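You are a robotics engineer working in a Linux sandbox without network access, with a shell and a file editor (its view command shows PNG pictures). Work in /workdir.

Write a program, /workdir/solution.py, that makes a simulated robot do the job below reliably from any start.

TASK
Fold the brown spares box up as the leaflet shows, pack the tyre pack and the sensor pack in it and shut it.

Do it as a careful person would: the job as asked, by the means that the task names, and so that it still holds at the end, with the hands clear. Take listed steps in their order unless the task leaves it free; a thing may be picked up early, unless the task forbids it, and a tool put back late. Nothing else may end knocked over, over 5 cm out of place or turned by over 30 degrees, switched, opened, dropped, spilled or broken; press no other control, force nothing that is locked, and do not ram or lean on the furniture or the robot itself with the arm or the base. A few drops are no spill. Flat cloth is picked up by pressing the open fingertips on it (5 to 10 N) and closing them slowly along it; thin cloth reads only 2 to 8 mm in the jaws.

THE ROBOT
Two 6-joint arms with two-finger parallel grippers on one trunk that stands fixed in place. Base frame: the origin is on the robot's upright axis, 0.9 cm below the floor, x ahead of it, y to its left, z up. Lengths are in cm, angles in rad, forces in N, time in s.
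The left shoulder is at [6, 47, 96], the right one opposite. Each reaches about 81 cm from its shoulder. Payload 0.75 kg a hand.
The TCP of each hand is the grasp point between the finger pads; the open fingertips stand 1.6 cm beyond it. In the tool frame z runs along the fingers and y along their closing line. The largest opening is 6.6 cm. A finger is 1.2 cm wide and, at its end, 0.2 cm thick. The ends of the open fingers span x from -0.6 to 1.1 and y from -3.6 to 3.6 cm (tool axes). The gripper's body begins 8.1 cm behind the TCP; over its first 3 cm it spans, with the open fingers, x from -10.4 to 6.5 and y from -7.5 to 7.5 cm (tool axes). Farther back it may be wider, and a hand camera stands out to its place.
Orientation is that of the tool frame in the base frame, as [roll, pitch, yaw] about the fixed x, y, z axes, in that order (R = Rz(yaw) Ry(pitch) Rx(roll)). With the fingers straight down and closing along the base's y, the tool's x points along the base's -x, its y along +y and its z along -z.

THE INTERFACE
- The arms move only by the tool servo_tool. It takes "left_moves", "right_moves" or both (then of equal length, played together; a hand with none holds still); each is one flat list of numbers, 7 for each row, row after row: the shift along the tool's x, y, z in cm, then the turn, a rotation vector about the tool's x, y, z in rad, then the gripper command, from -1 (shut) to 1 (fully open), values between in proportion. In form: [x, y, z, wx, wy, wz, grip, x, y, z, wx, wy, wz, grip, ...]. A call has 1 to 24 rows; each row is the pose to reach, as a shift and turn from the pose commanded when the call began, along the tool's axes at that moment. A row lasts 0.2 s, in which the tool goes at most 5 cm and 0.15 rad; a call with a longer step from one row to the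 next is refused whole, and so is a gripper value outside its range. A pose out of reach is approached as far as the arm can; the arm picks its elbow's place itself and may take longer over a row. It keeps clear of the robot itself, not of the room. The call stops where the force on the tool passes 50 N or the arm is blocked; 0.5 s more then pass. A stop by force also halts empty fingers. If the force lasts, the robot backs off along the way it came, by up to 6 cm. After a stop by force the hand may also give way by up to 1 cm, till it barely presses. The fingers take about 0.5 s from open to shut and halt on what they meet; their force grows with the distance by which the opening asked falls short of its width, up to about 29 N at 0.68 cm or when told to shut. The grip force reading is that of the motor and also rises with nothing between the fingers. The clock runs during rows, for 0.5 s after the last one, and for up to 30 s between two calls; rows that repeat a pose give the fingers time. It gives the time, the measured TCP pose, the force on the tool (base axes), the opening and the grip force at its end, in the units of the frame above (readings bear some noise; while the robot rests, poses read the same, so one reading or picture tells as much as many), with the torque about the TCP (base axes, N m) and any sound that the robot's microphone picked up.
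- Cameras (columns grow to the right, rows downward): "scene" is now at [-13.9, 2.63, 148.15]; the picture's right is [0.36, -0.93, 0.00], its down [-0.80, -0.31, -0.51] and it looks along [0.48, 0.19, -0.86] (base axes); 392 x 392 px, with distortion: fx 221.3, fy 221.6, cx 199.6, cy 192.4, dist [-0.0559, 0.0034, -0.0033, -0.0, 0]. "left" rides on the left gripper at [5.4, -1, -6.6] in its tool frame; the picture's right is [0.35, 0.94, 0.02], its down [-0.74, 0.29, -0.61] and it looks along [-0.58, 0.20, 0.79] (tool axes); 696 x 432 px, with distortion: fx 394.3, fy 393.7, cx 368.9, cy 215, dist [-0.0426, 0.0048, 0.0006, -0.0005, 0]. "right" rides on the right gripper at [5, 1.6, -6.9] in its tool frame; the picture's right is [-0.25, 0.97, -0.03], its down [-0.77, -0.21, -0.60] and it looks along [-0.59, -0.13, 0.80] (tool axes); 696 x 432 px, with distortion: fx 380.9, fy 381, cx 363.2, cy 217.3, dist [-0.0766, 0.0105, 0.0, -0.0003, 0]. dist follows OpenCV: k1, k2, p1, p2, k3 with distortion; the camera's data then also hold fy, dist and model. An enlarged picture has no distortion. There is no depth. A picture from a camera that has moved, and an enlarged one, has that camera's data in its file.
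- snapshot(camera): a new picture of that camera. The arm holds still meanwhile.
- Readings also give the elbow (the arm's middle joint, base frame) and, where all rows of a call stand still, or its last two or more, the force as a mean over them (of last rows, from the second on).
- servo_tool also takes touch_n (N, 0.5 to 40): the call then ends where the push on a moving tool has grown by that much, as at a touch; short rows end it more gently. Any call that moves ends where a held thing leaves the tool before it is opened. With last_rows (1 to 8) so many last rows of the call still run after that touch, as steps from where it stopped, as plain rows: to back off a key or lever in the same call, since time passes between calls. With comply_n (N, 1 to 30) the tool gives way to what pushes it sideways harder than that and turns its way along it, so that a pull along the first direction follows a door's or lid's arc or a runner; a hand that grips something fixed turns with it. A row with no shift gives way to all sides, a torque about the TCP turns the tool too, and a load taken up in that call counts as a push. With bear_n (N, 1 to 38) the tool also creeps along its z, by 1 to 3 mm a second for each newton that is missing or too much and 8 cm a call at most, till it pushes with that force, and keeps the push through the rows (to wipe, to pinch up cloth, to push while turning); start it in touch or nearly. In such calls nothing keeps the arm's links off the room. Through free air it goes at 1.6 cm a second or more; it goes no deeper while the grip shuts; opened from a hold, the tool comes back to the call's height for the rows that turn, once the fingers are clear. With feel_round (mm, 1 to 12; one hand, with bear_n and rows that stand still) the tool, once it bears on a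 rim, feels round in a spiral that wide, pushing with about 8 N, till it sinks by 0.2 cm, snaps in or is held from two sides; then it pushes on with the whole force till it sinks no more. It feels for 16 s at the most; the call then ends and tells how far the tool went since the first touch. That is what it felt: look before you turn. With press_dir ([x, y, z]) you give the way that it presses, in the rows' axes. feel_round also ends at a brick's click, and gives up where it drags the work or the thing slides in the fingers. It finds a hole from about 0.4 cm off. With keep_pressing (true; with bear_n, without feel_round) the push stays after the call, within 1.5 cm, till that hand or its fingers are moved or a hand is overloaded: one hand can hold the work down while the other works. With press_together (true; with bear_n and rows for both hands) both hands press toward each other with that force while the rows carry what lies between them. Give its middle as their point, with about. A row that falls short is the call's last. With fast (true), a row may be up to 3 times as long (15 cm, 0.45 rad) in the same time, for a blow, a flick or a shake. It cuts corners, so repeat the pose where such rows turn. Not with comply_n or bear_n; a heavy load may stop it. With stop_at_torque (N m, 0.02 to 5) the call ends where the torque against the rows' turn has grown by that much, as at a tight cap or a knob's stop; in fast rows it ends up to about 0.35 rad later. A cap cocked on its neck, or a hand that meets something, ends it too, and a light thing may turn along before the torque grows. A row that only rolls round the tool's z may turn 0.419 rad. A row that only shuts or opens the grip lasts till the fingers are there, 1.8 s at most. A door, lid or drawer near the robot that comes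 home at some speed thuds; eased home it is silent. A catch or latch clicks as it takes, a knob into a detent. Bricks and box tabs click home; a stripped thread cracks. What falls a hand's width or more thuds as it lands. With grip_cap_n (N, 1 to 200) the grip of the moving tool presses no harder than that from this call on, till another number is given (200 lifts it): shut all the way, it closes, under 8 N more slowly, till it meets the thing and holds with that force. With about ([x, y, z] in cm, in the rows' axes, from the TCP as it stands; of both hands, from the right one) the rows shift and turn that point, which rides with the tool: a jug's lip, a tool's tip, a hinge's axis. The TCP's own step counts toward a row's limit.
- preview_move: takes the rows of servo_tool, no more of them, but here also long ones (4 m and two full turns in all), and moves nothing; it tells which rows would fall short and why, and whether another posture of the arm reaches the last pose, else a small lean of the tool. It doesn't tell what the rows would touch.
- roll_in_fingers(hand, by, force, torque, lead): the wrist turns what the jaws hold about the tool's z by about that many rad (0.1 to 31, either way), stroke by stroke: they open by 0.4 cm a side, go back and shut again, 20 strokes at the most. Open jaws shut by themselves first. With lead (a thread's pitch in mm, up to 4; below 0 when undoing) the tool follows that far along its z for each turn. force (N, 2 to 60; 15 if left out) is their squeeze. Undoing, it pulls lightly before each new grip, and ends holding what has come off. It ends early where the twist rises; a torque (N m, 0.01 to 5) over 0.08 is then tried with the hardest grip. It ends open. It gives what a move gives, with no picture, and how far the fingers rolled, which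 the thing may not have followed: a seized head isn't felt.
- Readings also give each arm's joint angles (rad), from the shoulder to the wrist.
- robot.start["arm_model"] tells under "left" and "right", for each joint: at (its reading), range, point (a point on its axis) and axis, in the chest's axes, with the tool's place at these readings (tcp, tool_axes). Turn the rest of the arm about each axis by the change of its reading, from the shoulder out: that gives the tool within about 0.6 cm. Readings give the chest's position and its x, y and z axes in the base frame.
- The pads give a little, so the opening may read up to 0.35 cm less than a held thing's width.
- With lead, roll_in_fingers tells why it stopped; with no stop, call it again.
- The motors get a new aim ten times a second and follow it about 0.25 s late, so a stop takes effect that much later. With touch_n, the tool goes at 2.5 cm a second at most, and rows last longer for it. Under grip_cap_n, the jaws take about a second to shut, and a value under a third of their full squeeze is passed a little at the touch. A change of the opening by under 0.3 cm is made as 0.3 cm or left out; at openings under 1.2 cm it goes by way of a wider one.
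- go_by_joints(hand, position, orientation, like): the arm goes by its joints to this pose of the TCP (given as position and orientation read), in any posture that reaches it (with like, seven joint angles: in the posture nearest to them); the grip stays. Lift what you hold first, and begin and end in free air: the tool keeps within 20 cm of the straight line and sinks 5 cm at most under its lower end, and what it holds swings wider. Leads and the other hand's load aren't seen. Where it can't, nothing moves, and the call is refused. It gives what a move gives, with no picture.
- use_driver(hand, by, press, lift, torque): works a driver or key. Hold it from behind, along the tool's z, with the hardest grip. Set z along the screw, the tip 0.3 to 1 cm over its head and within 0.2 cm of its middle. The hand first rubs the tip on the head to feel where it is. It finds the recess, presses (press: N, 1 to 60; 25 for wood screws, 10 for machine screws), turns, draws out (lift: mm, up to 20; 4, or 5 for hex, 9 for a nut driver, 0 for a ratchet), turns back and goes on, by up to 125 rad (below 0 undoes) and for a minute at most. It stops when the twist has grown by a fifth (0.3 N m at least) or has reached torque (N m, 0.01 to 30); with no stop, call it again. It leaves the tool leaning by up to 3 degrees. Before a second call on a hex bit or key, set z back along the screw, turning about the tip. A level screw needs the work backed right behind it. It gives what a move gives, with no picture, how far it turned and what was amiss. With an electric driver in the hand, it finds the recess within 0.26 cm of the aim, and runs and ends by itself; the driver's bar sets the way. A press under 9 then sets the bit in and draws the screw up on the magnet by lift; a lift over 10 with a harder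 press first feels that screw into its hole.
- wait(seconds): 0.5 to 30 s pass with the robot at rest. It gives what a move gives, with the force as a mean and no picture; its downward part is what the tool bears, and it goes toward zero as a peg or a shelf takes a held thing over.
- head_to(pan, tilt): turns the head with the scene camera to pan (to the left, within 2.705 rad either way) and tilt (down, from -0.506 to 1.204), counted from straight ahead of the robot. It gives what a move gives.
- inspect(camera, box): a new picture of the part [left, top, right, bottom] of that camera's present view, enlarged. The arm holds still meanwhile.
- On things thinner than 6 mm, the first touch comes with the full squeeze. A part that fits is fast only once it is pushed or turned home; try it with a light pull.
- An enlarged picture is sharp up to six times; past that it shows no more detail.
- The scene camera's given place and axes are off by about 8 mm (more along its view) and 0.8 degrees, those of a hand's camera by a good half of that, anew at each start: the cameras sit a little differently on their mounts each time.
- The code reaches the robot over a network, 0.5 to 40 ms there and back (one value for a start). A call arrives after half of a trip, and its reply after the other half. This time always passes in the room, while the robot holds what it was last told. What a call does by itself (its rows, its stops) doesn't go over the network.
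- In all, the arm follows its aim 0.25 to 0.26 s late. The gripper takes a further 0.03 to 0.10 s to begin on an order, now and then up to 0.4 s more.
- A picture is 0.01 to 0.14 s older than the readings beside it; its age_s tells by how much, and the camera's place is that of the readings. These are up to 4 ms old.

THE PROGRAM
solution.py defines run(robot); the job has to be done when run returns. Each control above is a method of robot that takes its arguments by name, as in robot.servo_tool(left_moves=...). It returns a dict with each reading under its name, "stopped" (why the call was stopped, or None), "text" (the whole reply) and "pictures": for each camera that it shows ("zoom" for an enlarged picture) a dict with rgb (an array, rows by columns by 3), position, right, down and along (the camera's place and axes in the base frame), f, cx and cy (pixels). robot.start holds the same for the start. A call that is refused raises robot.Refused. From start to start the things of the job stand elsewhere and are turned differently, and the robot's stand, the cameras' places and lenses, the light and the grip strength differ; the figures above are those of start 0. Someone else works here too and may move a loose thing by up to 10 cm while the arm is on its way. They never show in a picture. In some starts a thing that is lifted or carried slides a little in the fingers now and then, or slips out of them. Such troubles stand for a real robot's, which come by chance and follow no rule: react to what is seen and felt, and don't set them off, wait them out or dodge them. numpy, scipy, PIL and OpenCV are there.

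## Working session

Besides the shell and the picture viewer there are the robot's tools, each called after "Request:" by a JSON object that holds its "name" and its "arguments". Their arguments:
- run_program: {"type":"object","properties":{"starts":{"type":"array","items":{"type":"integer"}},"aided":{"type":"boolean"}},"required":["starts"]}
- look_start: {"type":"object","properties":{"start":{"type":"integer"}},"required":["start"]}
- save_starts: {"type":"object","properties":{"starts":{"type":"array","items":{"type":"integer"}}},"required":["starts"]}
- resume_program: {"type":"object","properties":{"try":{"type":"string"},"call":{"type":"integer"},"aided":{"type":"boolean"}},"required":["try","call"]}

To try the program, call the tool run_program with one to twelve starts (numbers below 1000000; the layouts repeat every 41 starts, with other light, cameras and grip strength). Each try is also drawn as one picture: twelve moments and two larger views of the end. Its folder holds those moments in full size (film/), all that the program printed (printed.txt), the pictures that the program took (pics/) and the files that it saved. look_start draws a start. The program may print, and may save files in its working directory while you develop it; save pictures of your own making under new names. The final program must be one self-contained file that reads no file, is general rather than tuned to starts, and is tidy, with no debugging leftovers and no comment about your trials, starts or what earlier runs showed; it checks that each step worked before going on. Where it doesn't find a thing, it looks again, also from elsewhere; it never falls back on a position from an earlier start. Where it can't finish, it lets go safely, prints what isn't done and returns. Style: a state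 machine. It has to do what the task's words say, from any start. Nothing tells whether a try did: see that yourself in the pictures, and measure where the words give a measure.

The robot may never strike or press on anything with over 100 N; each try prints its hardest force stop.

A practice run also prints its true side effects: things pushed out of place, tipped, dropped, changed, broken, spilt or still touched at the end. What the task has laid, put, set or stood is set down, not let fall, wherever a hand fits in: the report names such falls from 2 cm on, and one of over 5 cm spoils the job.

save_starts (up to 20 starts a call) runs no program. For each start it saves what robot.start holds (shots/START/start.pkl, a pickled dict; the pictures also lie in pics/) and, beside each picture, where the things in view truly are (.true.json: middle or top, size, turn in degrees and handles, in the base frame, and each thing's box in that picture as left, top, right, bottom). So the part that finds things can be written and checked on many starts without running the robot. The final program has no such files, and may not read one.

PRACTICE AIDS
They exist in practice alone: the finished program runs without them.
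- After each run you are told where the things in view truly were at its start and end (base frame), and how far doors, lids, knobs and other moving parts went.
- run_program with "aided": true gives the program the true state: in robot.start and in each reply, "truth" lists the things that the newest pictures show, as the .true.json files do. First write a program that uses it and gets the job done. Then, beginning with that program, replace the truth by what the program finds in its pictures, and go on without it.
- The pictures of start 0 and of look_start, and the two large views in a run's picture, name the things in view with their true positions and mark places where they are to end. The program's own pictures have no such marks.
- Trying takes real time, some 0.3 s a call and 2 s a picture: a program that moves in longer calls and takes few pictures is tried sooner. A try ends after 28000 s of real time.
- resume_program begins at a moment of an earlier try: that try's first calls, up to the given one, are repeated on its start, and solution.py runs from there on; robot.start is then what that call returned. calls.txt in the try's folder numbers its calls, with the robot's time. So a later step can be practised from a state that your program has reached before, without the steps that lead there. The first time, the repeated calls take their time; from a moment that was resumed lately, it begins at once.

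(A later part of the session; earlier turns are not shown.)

View /tmp/a.png

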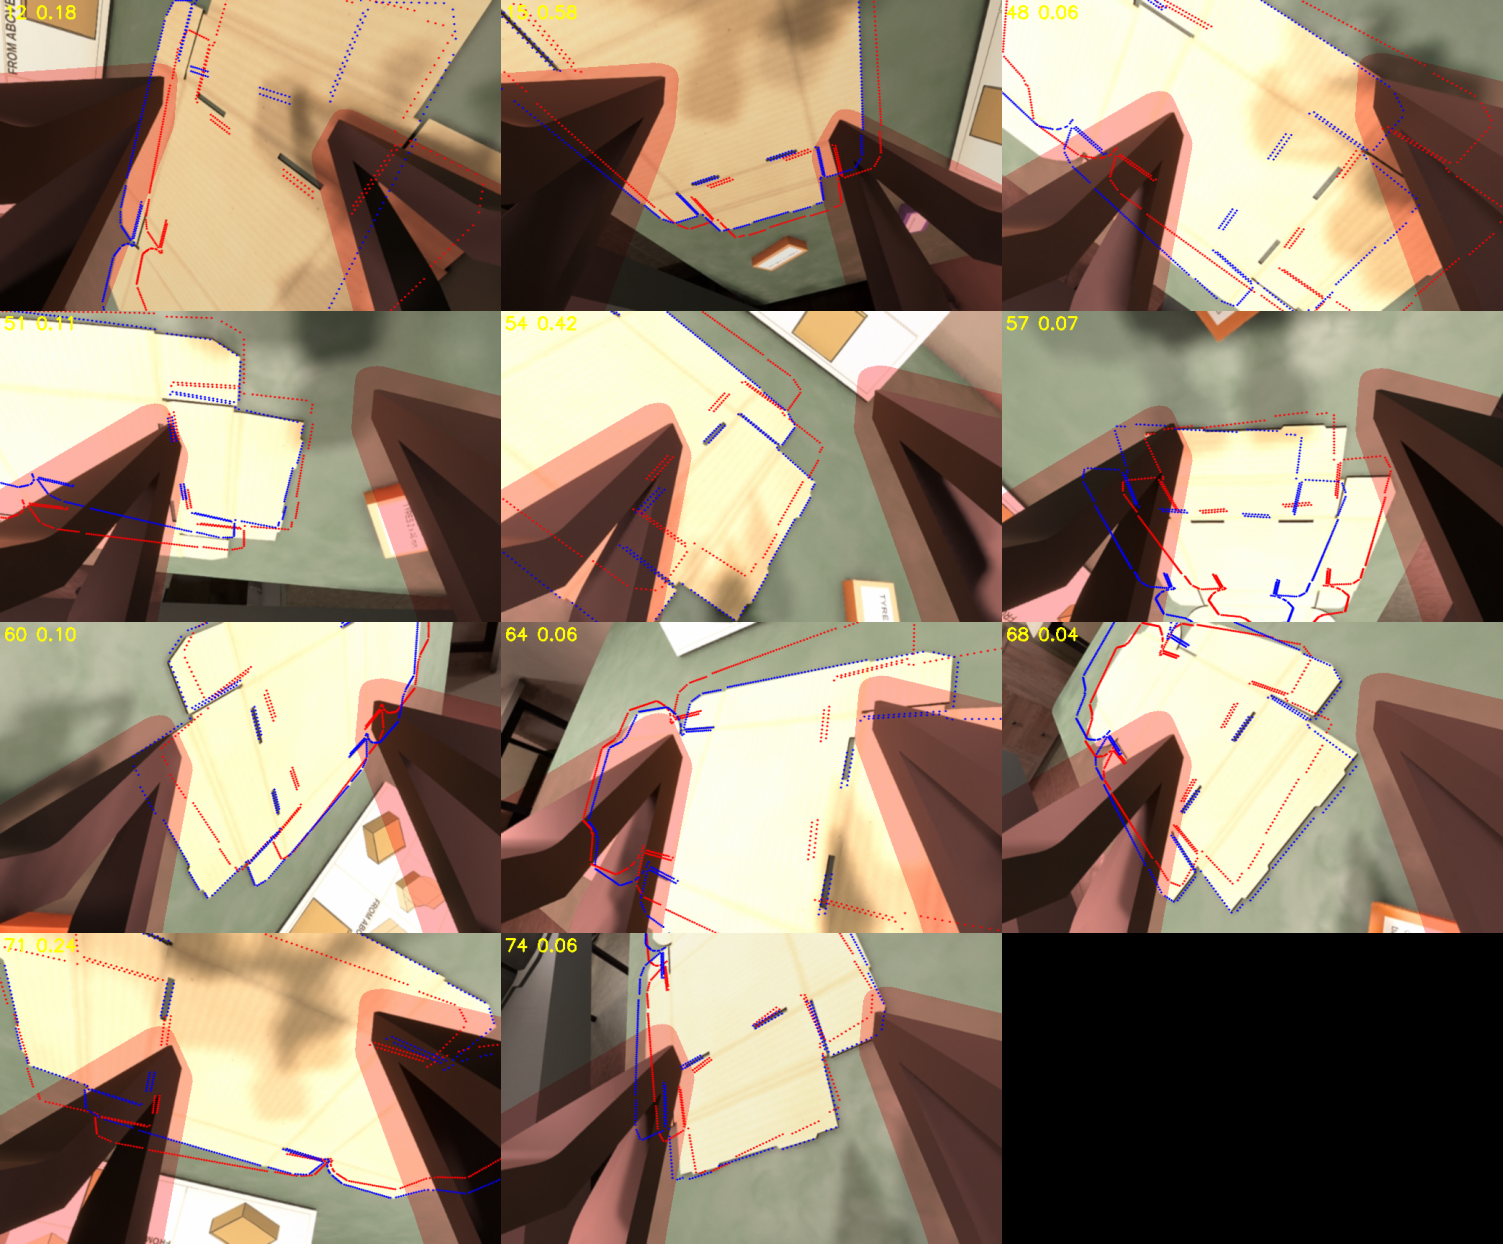

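```bash
cd /workdir; ls; ls src dev; wc -l src/*; cat src/a_head.py src/b_arm.py
```

```text
dev
pics
runs
shots
solution.py
src
start0
dev:
L.py
c1.py
cv.py
e1.py
e2.py
e3.py
ed.py
f
fit0.py
lib0.py
lib1.py
lib2.py
mk
o
o2
p1.py
p2.py
plat.pkl
r.py
r_full.py
rooms.pkl
rs
s1.py
s2.py
s3.py
s4.py
s5.py
s6.py
t1.py
t2.py
t3.py
t4.py
t5.py
u.py
v.py
x1.py
x2.py
x3.py
z_dev.py

src:
a_head.py
b_arm.py
c_box.py
d_see.py
e_room.py
f_rig.py
g_calib.py
h_scripts.py
i_plan.py
j_job.py
  118 src/a_head.py
  170 src/b_arm.py
  158 src/c_box.py
  188 src/d_see.py
  131 src/e_room.py
  255 src/f_rig.py
   97 src/g_calib.py
  479 src/h_scripts.py
  149 src/i_plan.py
  310 src/j_job.py
 2055 total
"""Folds a roll-end card box from its flat blank, packs two packs in it and shuts it.

Lengths are in cm and forces in N. Joint angles are in radians, all other angles in degrees.
The box frame has its origin on the table under the middle of the box's base: u runs from
the near side to the far side, v from the front wall to the lid, and z up.
"""
import itertools
import re
from collections import Counter
from contextlib import suppress
from dataclasses import dataclass, field, replace
from functools import partial

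import cv2
import numpy as np
from scipy.optimize import least_squares
from scipy.spatial.transform import Rotation


class Trouble(Exception):
    """A step did not go as planned; the job looks again and goes on from what it sees."""


class GiveUp(Exception):
    """The job cannot be finished."""


# ---------------------------------------------------------------- geometry

EX, EY, EZ = np.eye(3)


def vec(*values):
    return np.array(values, float)


def sind(angle):
    return np.sin(np.radians(angle))


def cosd(angle):
    return np.cos(np.radians(angle))


def norm(vectors):
    return np.linalg.norm(vectors, axis=-1)


def bearing(vector):
    return np.degrees(np.arctan2(vector[1], vector[0]))


def rotation(rotvec):
    return Rotation.from_rotvec(rotvec).as_matrix()


def rotvec(matrix):
    return Rotation.from_matrix(matrix).as_rotvec()


def about(axis, radians):
    """Rotation matrices about one unit axis, for an angle or an array of angles."""
    skew = np.cross(np.eye(3), axis)
    radians = np.asarray(radians, float)[..., None, None]
    return np.eye(3) + np.sin(radians) * skew + (1 - np.cos(radians)) * (skew @ skew)


def turn(axis, degrees):
    return about(axis, np.radians(degrees))


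@dataclass(frozen=True)
class Frame:
    """A rigid placement. Calling it takes points from the frame to the frame's parent."""
    p: np.ndarray
    R: np.ndarray

    @staticmethod
    def level(x, y, z, yaw):
        return Frame(vec(x, y, z), turn(EZ, yaw))

    @staticmethod
    def hinged(pivot, axis, angle):
        R = turn(axis, angle)
        return Frame(pivot - R @ pivot, R)

    @property
    def yaw(self):
        return bearing(self.R[:, 0])

    def __call__(self, points):
        return np.asarray(points, float) @ self.R.T + self.p

    def __matmul__(self, other):
        return Frame(self(other.p), self.R @ other.R)

    def local(self, points):
        return (np.asarray(points, float) - self.p) @ self.R

    def inverse(self):
        return Frame(-self.p @ self.R, self.R.T)

    def nudged(self, change):
        """Shifted by change[:3] and turned by change[3:], both in its own axes."""
        return self @ Frame(change[:3], rotation(np.radians(change[3:])))

    def change_to(self, other):
        return np.r_[self.local(other.p), np.degrees(rotvec(self.R.T @ other.R))]

    def distance(self, other, lever=20):
        """How far a point at `lever` from the origin lies apart in the two frames, at most."""
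        change = self.change_to(other)
        return norm(change[:3]) + lever * np.radians(norm(change[3:]))


BASE = Frame(np.zeros(3), np.eye(3))


# ---------------------------------------------------------------- the arms

SIDE = {'left': 1, 'right': -1}
OTHER = {'left': 'right', 'right': 'left'}
JOINT_LOW = vec(-3.054, -1.815, 0.035, -3.054, -1.832, -3.054)
JOINT_HIGH = vec(3.054, 1.221, 3.106, 3.054, 2.199, 3.054)
UPPER_ARM, FOREARM, HAND = vec(6, 0, 30), 30.0, 20.0
FINGERTIP = vec(0.15, 0, 1.6)

# How far each soft joint gives: per N m of weight, per N m of push, and to its own friction.
JOINT_SAG = np.radians([0, 0.172, 0.11, 1.5, 0.85, 0])
JOINT_GIVE = np.radians([0.85, 0.25, 0.27, 1.5, 0.85, 2.5])
JOINT_LAG = np.radians([0.29, 0.62, 0.45, 0.1, 0.1, 0.33])
JOINT_REVERSAL_TORQUE = vec(0.15, 0.5, 0.35, 0.05, 0.05, 0.05)

# Outer corners of the gripper's body and the wrist, in tool axes from the fingertips.
HAND_HULL = np.array([[6.5, 0, -8.3], [-10.4, 2.2, -9.7], [-10.4, -2.2, -9.7], [-11, 0, -14],
                      *itertools.product((-2, 2), (-7.5, 7.5), (-9.7,)),
                      *itertools.product((-3, 3), (-3.5, 3.5), (-21.6,))])


def shoulder(hand):
    return vec(6, 47 * SIDE[hand], 96)


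def links(hand, joints):
    """The tool's frame, and a point on and the direction of each joint's axis."""
    roll = -SIDE[hand] * EZ
    spans = (0 * EZ, UPPER_ARM, FOREARM * EZ, 0 * EZ, 0 * EZ, HAND * EZ)
    p, R, points, axes = shoulder(hand), np.eye(3), [], []
    for axis, angle, span in zip((roll, EY, EY, roll, EY, roll), joints, spans):
        points.append(p)
        axes.append(R @ axis)
        R = R @ about(axis, angle)
        p = p + R @ span
    return Frame(p, R), np.array(points), np.array(axes)


def solve_arm(hand, tips, R):
    """Joint angles for fingertip poses (arrays of them too), and the reach left to spare."""
    roll = -SIDE[hand]
    wrist = tips - R @ (FINGERTIP + HAND * EZ) - shoulder(hand)
    upper, crank = norm(UPPER_ARM), np.arctan2(UPPER_ARM[0], UPPER_ARM[2])
    bend = np.arccos(np.clip(
        (norm(wrist) ** 2 - upper ** 2 - FOREARM ** 2) / (2 * upper * FOREARM), -1, 1))
    swing = np.arctan2(wrist[..., 1], wrist[..., 0])
    lift = (np.arctan2(norm(wrist[..., :2]), wrist[..., 2]) - crank
            - np.arctan2(FOREARM * np.sin(bend), upper + FOREARM * np.cos(bend)))
    rest = about(EY, -(lift + bend + crank)) @ about(EZ, -swing) @ R
    joints = np.stack([roll * swing, lift, bend + crank,
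                       roll * np.arctan2(rest[..., 1, 2], rest[..., 0, 2]),
                       np.arccos(np.clip(rest[..., 2, 2], -1, 1)),
                       roll * np.arctan2(rest[..., 2, 1], -rest[..., 2, 0])], -1)
    return joints, upper + FOREARM - norm(wrist)


def with_wrist_flipped(joints):
    """The other posture for the same pose: the wrist bent the other way."""
    return (joints * (1, 1, 1, 1, -1, 1) + np.pi * vec(1, 1, 1, 2, 1, 2)) % (2 * np.pi) - np.pi


def posture_margins(hand, tips, R):
    """Roughly how many cm a run of poses stays from full stretch, limits and a straight wrist.

    The run goes along the last axis of the poses. The margins are for the plain wrist, then for
    the flipped one.
    """
    plain, spare = solve_arm(hand, tips, R)
    common = np.minimum.reduce([spare - 0.6, 25 * (2.7 - plain[..., 2]), 15 * (plain[..., 4] - 0.1)])
    margins = []
    for joints in (plain, with_wrist_flipped(plain)):
        to_limit = np.minimum(joints - JOINT_LOW, JOINT_HIGH - joints).min(-1)
        wraps = np.ptp(joints, axis=-2).max(-1) > 4.5
        margins.append(np.minimum(common, 25 * (to_limit - 0.08)).min(-1) - 20 * wraps)
    return np.array(margins)


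def weight_torques(tool, points, axes):
    top, elbow, wrist = points[0], points[2], points[3]
    masses = [(1, (top + elbow) / 2, 0.8), (2, elbow + 0.35 * (wrist - elbow), 0.35),
              (3, elbow + 0.8 * (wrist - elbow), 0.45), (4, wrist + tool.R @ vec(0, 0, 4), 0.2),
              (5, wrist + tool.R @ vec(-1.5, 0, 9), 0.6)]
    torques = np.zeros(6)
    for joint, centre, kg in masses:
        torques[:joint + 1] -= np.cross(axes, centre - points)[:joint + 1, 2] * kg * 0.0981
    return torques


def attitude(heading, tilt, bank=0):
    """Fingers down with their tips leading toward `heading` by `tilt`, and to its left by `bank`.

    The jaws close across the heading.
    """
    return turn(EZ, heading) @ turn(EX, bank) @ turn(EY, 180 - tilt)


def tip_drop(R):
    """How far the lowest corner of a leaning fingertip lies under its middle."""
    return 0.45 * abs(R[2, 0]) + 0.2 * abs(R[2, 1])


@dataclass(frozen=True)
class Key:
    """A key pose: the point between the fingertips, the tool's axes, its opening and its push."""
    p: np.ndarray
    R: np.ndarray
    opening: float = 0.0
    push: np.ndarray = field(default_factory=lambda: np.zeros(3))

    def placed(self, frame):
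        return Key(frame(self.p), frame.R @ self.R, self.opening, frame.R @ self.push)

    def pushing(self, *push):
        return replace(self, push=vec(*push))

    def opened(self, opening):
        return Key(self.p, self.R, opening)

    def raised_to(self, height):
        return Key(vec(*self.p[:2], height), self.R, self.opening)

    def toward(self, other, part):
        return Key(self.p + part * (other.p - self.p),
                   self.R @ rotation(part * rotvec(self.R.T @ other.R)),
                   self.opening + part * (other.opening - self.opening),
                   self.push + part * (other.push - self.push))


def stacked(keys):
    return np.array([key.p for key in keys]), np.array([key.R for key in keys])


class Arm:
    """One arm's calibration, and the commands that bring its true fingertips to a key pose."""

    def __init__(self, hand):
        self.hand = hand
        self.zero_errors = np.zeros(6)
        self.camera_error = np.zeros(6)
        self.read_joints = self.aimed_joints = self.commanded = self.key = None
        self.friction_side = np.zeros(6)
        self.flipped = False

    def tool(self):
        return links(self.hand, self.read_joints + self.zero_errors)[0]

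    def choose_wrist(self, keys):
        plain, flipped = posture_margins(self.hand, *stacked(keys))
        self.flipped = plain < min(flipped, 2.5)

    def joints_for(self, key):
        joints, spare = solve_arm(self.hand, key.p, key.R)
        joints = (with_wrist_flipped(joints) if self.flipped else joints) - self.zero_errors
        if spare <= 0 or (joints < JOINT_LOW).any() or (joints > JOINT_HIGH).any():
            raise Trouble(f'the {self.hand} hand cannot reach {key.p.round(1)}')
        return joints

    def command_for(self, key, push_change=np.zeros(3)):
        """The tool pose to ask for, so that weight, friction and push leave the tips at `key`."""
        joints = self.joints_for(key)
        tool, points, axes = links(self.hand, joints)
        levers = np.cross(axes, tool(FINGERTIP) - points) / 100
        drive = ((joints - self.aimed_joints) / np.radians(0.08)
                 + levers @ push_change / JOINT_REVERSAL_TORQUE)
        self.friction_side = np.clip(self.friction_side + drive, -1, 1)
        self.aimed_joints = joints
        return links(self.hand, joints - JOINT_SAG * weight_torques(tool, points, axes)
                     + JOINT_LAG * self.friction_side + JOINT_GIVE * (levers @ key.push))[0]
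```

```bash
cd /workdir; cat src/c_box.py src/d_see.py
```

```text
# ---------------------------------------------------------------- the box

CARD = 0.3
HALF_BASE = 8.65
SIDE_HEIGHT = 5.27
EAR_HINGE = 8.3
WALL_HEIGHT = 5.3
WALL_TOP = 0.68
INNER_WALL = 5.02
LID_LENGTH = 16.25
HALF_LID = 8.2
WING_WIDTH = 4.42
LID_HINGE = HALF_BASE + WALL_HEIGHT
FLAP_HINGE = LID_HINGE + LID_LENGTH
FLAP_WIDTH = 4.3
ACROSS = {'near': -1, 'far': 1}
ALONG = {'front': -1, 'back': 1}


@dataclass(frozen=True)
class Panel:
    """A panel as it lies in the flat blank. Its outline begins and ends on its crease."""
    parent: str
    outward: np.ndarray
    outline: np.ndarray

    def rim(self, spacing=0.35):
        """Points along the outline in the middle of the card, and the outline's direction."""
        points, directions = [], []
        for a, b in zip(self.outline[:-1], self.outline[1:]):
            length = norm(b - a)
            for reach in np.arange(0.3, length - 0.25, spacing):
                points.append(a + (b - a) * reach / length)
                directions.append((b - a) / length)
        return np.array(points), np.array(directions)


def cut_blank():
    def panel(parent, outward, corners, flip=(1, 1)):
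        return Panel(parent, outward, np.c_[np.array(corners) * flip, [CARD / 2] * len(corners)])

    def mirrored(*half):
        return [*half, *((-u, v) for u, v in reversed(half))]

    panels = {
        'base': panel('', EY, mirrored((8.65, -8.65), (8.65, 8.65))),
        'front wall': panel('base', -EY, mirrored((8.77, -8.65), (8.77, -13.97))),
        'wall top': panel('front wall', -EY, mirrored((8.35, -13.97), (8.35, -14.65))),
        'inner wall': panel('wall top', -EY, mirrored(
            (8.35, -14.65), (8.08, -19.67), (6.5, -19.67), (6.3, -19.97), (3.2, -19.97),
            (3, -19.67))),
        'back wall': panel('base', EY, mirrored((8.62, 8.65), (8.62, 13.95))),
        'lid': panel('back wall', EY, mirrored((8.2, 13.95), (8.2, 30.2))),
        'flap': panel('lid', EY, mirrored((7.67, 30.2), (6.5, 34.5))),
    }
    for side, s in ACROSS.items():
        panels[f'{side} side'] = panel(
            'base', s * EX, [(8.65, -8.3), (13.92, -8.3), (13.92, 8.3), (8.65, 8.3)], (s, 1))
        panels[f'{side} wing'] = panel(
            'lid', s * EX, [(8.2, 29.4), (12.62, 27.7), (12.62, 19.45), (11.1, 16.5),
                            (10, 15.35), (9.15, 14.75), (8.2, 14.55)], (s, 1))
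        for end, e in ALONG.items():
            panels[f'{side} {end} ear'] = panel(
                f'{side} side', e * EY,
                [(8.97, 8.3), (8.97, 14.25), (12.75, 14.25), (13.73, 12.35), (13.73, 8.3)], (s, e))
    return panels


PANELS = cut_blank()
RIMS = {name: panel.rim() for name, panel in PANELS.items()}
CHART_CELLS, CHART_CORNER = 25, vec(-15, -21)


def chart_blank():
    """A raster of the flat blank that holds each panel's number, counted from 1."""
    chart = np.zeros((57 * CHART_CELLS, 30 * CHART_CELLS), np.uint8)
    for number, panel in enumerate(PANELS.values(), 1):
        corners = np.round((panel.outline[:, :2] - CHART_CORNER) * CHART_CELLS)
        cv2.fillPoly(chart, [corners.astype(np.int32)], number)
    return chart


def charted(points):
    """The number of the panel that lies at these points of the flat blank, or 0."""
    cells = (points[..., :2] - CHART_CORNER) * CHART_CELLS
    cells = np.clip(cells + 0.5, 0, np.array(CHART.shape[::-1]) - 1).astype(int)
    return CHART[cells[..., 1], cells[..., 0]]


def top_edges():
    """Points on the flat blank's upper cut edges, and their directions with the card to the left."""
    points, directions = (np.concatenate(part) for part in zip(*RIMS.values()))
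    left, right = (charted(points + way * np.cross(EZ, directions)) > 0 for way in (0.15, -0.15))
    parts = [(points[left != right], np.where(left[:, None], directions, -directions)[left != right])]
    for a, b in ((2.93, 6.55), (-6.55, -2.93)):
        slot = np.c_[[(a, -7.72), (b, -7.72), (b, -8.16), (a, -8.16)], [CARD / 2] * 4]
        parts.append(Panel('', EY, slot).rim())
    points, directions = (np.concatenate(part) for part in zip(*parts))
    return points + CARD / 2 * EZ, directions


CHART = chart_blank()
TOP_EDGES = top_edges()


def carried_by(name):
    """A panel and all that turn with it."""
    return [name] + [carried for child, panel in PANELS.items() if panel.parent == name
                     for carried in carried_by(child)]


class Box:
    """The box at a place, with each crease folded by an angle."""

    def __init__(self, place, angles=None):
        self.place = place
        self.angles = {**dict.fromkeys(PANELS, 0.0), **(angles or {})}
        self.frames = {'': place}
        for name, panel in PANELS.items():
            self.frames[name] = self.frames[panel.parent] @ Frame.hinged(
                panel.outline[0], np.cross(panel.outward, EZ), self.angles[name])

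    def at(self, place):
        return Box(place, self.angles)

    def folded(self, angles):
        return Box(self.place, {**self.angles, **angles})

    def rims(self, names=PANELS):
        """Points on the panels' outlines, with the outline's direction and the panel's normal."""
        parts = [(self.frames[name](RIMS[name][0]), RIMS[name][1] @ self.frames[name].R.T,
                  np.tile(self.frames[name].R[:, 2], (len(RIMS[name][0]), 1))) for name in names]
        return [np.concatenate(part) for part in zip(*parts)]

    def depth(self, eye, targets):
        """Where the rays from the eye meet card, in parts of the way to the targets, or inf."""
        nearest = np.full(targets.shape[:-1], np.inf)
        for number, name in enumerate(PANELS, 1):
            start = self.frames[name].local(eye)
            rays = self.frames[name].local(targets) - start
            for face in (0, CARD):
                part = (face - start[2]) / (rays[..., 2] + 1e-9)
                met = (charted(start + part[..., None] * rays) == number) & (part > 0)
                nearest = np.where(met, np.minimum(part, nearest), nearest)
        return nearest

    def silhouette(self, eye, names=PANELS):
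        """Points of these panels on the box's outline as the eye sees it, and the way out."""
        points, directions, normals = self.rims(names)
        across = np.cross(directions, points - eye)
        across /= norm(across)[:, None]
        free = [np.isinf(self.depth(eye, points + way * vec(0.25, 0.5, 0.8)[:, None, None] * across))
                .all(0) for way in (1, -1)]
        out = np.where(free[0][:, None], across, -across)
        points = points + CARD / 2 * normals * np.sign((normals * out).sum(1))[:, None]
        return points[free[0] != free[1]], out[free[0] != free[1]]


# ---------------------------------------------------------------- seeing

PLATFORM_EDGE, PLATFORM_TOP = 17.7, 83.0
CAMERA_DOUBT = vec(0.8, 0.8, 1.3, 0.8, 0.8, 0.8)


class Picture:
    """A picture with its lens and its camera's frame (x right, y down, z ahead)."""

    def __init__(self, data):
        axes = np.stack([data['right'], data['down'], data['along']], 1)
        self.camera = Frame(vec(*data['position']), rotation(rotvec(axes)))
        self.focal = vec(data['f'], data.get('fy', data['f']))
        self.centre = vec(data['cx'], data['cy'])
        self.distortion = vec(*data.get('dist', np.zeros(5)))
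        self.rgb = cv2.GaussianBlur(np.asarray(data['rgb'], np.float32), (0, 0), 0.7)
        red, green, blue = np.moveaxis(np.log(self.rgb + 6), -1, 0)
        self.redness, self.blueness, self.light = red - green, blue - green, (red + green) / 2
        self.warmth = self.redness - 0.35 * self.blueness
        self.covered = np.zeros(red.shape, np.float32)

    def project(self, points, camera=None):
        local = (camera or self.camera).local(points)
        flat = local[..., :2] / np.maximum(local[..., 2:], 0.5)
        k1, k2, p1, p2, _ = self.distortion
        x, y = np.moveaxis(np.clip(flat, -1.4, 1.4), -1, 0)
        r2 = np.minimum(x * x + y * y, 2)
        skew = np.stack([2 * p1 * x * y + p2 * (r2 + 2 * x * x),
                         p1 * (r2 + 2 * y * y) + 2 * p2 * x * y], -1)
        return (flat * (1 + k1 * r2 + k2 * r2 * r2)[..., None] + skew) * self.focal + self.centre

    def edge_axes(self, points, out):
        """For points on edges: their pixels, and unit steps along the edges and out across them."""
        pixels, directions = self.project(points), np.cross(out, points - self.camera.p)
        along = self.project(points + 0.05 * directions / norm(directions)[:, None]) - pixels
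        along /= norm(along)[:, None] + 1e-9
        normals = along[:, ::-1] * (1, -1)
        outward = (normals * (self.project(points + 0.05 * out) - pixels)).sum(1)
        return pixels, along, normals * np.sign(outward)[:, None]

    def on_level(self, pixels, height):
        """The points at this height that the pixels show."""
        flat = (np.asarray(pixels, float) - self.centre) / self.focal
        flat = cv2.undistortPoints(flat.reshape(-1, 1, 2), np.eye(3), self.distortion)[:, 0]
        rays = np.c_[flat, np.ones(len(flat))] @ self.camera.R.T
        return self.camera.p + rays * (height - self.camera.p[2]) / rays[:, 2:]

    @staticmethod
    def read(image, pixels, outside=0):
        grid = np.asarray(pixels, np.float32).reshape(len(pixels), -1, 2)
        values = cv2.remap(image, grid, None, cv2.INTER_LINEAR, borderValue=outside)
        return values.reshape(pixels.shape[:-1])

    def shows(self, points):
        """Whether points are in the picture, and hidden by neither the platform nor the fingers."""
        eye = self.camera.p
        part = (PLATFORM_TOP - points[..., 2]) / max(eye[2] - points[..., 2].max(), 1)
        behind = points[..., 0] + np.minimum(part * (eye[0] - points[..., 0]), 0) < PLATFORM_EDGE + 1
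        return ~behind & (self.read(self.covered, self.project(points), outside=1) < 0.01)

    def cover(self, corners, margin):
        hull = cv2.convexHull(np.clip(self.project(corners), -5000, 5000).astype(np.int32))
        cv2.fillPoly(self.covered, [hull], 1)
        cv2.polylines(self.covered, [hull], True, 1, 2 * margin)


def level_grid(x_range, y_range, height, cell):
    x, y = np.meshgrid(np.arange(*x_range, cell), np.arange(*y_range, cell), indexing='ij')
    return np.stack([x, y, np.full(x.shape, height)], -1)


def disc(radius):
    return cv2.getStructuringElement(cv2.MORPH_ELLIPSE, (2 * radius + 1,) * 2)


def search_place(picture, image, outline_at, place, reach, swing, cell=0.4):
    """The place, within a reach and a swing, where the image drops most across an outline."""
    x, y, z = place.p
    eye, radius = picture.camera.p, 46
    span = reach + radius
    grid = level_grid((x - span, x + span), (y - span, y + span), z, cell)
    seen = cv2.erode(picture.shows(grid).astype(np.uint8), disc(3))
    plan = cv2.GaussianBlur(picture.read(image, picture.project(grid)), (0, 0), 1.2)
    slope = np.stack(np.gradient(plan), -1) * seen[..., None]
    slope = cv2.GaussianBlur(slope / (norm(slope)[..., None] + 0.03), (0, 0), 1).astype(np.float32)
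    size, matches = int(2 * radius / cell), []
    for yaw in place.yaw + np.arange(-swing, swing + 1, 2):
        points, out = outline_at(Frame.level(x, y, z, yaw))
        rays = np.stack([points, points + 0.2 * out]) - eye
        on, off = (eye + rays * (z - eye[2]) / rays[..., 2:])[..., :2]
        cells = np.clip(np.round((on - (x, y) + radius) / cell).astype(int), 0, size - 1)
        stencil = np.zeros((size, size, 2), np.float32)
        np.add.at(stencil, tuple(cells.T), (on - off) / norm(on - off)[:, None] / len(on))
        _, score, _, (j, i) = cv2.minMaxLoc(cv2.matchTemplate(slope, stencil, cv2.TM_CCORR))
        matches.append((score, x + i * cell - reach, y + j * cell - reach, z, yaw))
    return Frame.level(*max(matches)[1:])


def search_box(picture, box, reach, swing, names=PANELS):
    return box.at(search_place(picture, picture.warmth,
                               lambda place: box.at(place).silhouette(picture.camera.p, names),
                               box.place, reach, swing))


class Edges:
    """Where a picture shows the card to end, within some pixels of where its edges should be.

    The step in warmth marks an edge, and the step in `image` tells its exact place.
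    """

    def __init__(self, picture, image, points, out, within):
        seen = picture.shows(points)
        points, out = points[seen], out[seen]
        if len(points) < 30:
            raise Trouble('too little of the box is in view')
        pixels, along, normals = picture.edge_axes(points, out)
        steps = np.arange(-within - 2, within + 2.1, 0.5)
        lines = pixels[:, None] + normals[:, None] * steps[:, None]

        def drop_in(values, span):
            return np.mean([picture.read(values, lines + (aside * along - span * normals)[:, None])
                            - picture.read(values, lines + (aside * along + span * normals)[:, None])
                            for aside in (-1.5, 0, 1.5)], 0)

        drop, rows = drop_in(image, 1.25), np.arange(len(points))
        marked = np.maximum(drop_in(picture.warmth, 2.5), drop_in(picture.warmth, 6)) > 0.07
        peak = 1 + (drop * marked * (1 - 0.4 * abs(steps) / within))[:, 1:-1].argmax(1)
        before, top, after = (drop[rows, peak + k] for k in (-1, 0, 1))
        offsets = steps[peak] + np.clip((before - after) / (before - 2 * top + after - 1e-9), -1, 1) / 4
        found = marked[rows, peak] & (top > 0.05)
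        self.picture, self.expected = picture, len(points)
        self.points, self.normals = points[found], normals[found]
        self.pixels = (pixels + normals * offsets[:, None])[found]

    def misses(self, camera):
        return ((self.picture.project(self.points, camera) - self.pixels) * self.normals).sum(1)

    def agreement(self, camera):
        """The share of the expected edges that were found where they belong."""
        return (abs(self.misses(camera)) < 1.5).sum() / self.expected


def fit_box(picture, box, names=PANELS):
    """The box placed exactly on its outline in the picture, and how well they agree."""
    for within in (8, 4, 3):
        edges = Edges(picture, picture.warmth, *box.silhouette(picture.camera.p, names), within)
        place = box.place

        def moved(change):
            return place.nudged(vec(change[0], change[1], 0, 0, 0, change[2]))

        def camera(change):
            return place @ moved(change).inverse() @ picture.camera

        fit = least_squares(lambda change: np.r_[edges.misses(camera(change)), change],
                            np.zeros(3), loss='cauchy', f_scale=within / 4)
        box = box.at(moved(fit.x))
    return box, edges.agreement(camera(fit.x))


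def fit_camera(picture, place, ranges):
    """Moves the picture's camera to where a flat blank at this place looks as it does.

    Gives the edges' agreement and the information that they hold on the camera's pose.
    """
    given, points = picture.camera, place(TOP_EDGES[0])
    out = np.cross(TOP_EDGES[1] @ place.R.T, given.p - points)
    out, red = out / norm(out)[:, None], picture.rgb[..., 0] / 255
    for within in ranges:
        edges, camera = Edges(picture, red, points, out, within), picture.camera

        def misses(change):
            moved = camera.nudged(change)
            return np.r_[edges.misses(moved), 0.1 * within * given.change_to(moved) / CAMERA_DOUBT]

        fit = least_squares(misses, np.zeros(6), loss='cauchy', f_scale=within / 5)
        picture.camera = camera.nudged(fit.x)
    return edges.agreement(picture.camera), fit.jac.T @ fit.jac


def locate_camera(picture, blank):
    """Finds the true pose of a picture's camera from the flat blank that it shows."""
    apparent = search_box(picture, blank, reach=8, swing=8)
    picture.camera = blank.place @ apparent.place.inverse() @ picture.camera
    fit_camera(picture, blank.place, (28, 18, 10))
    return fit_camera(picture, blank.place, (6, 3, 2))
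```

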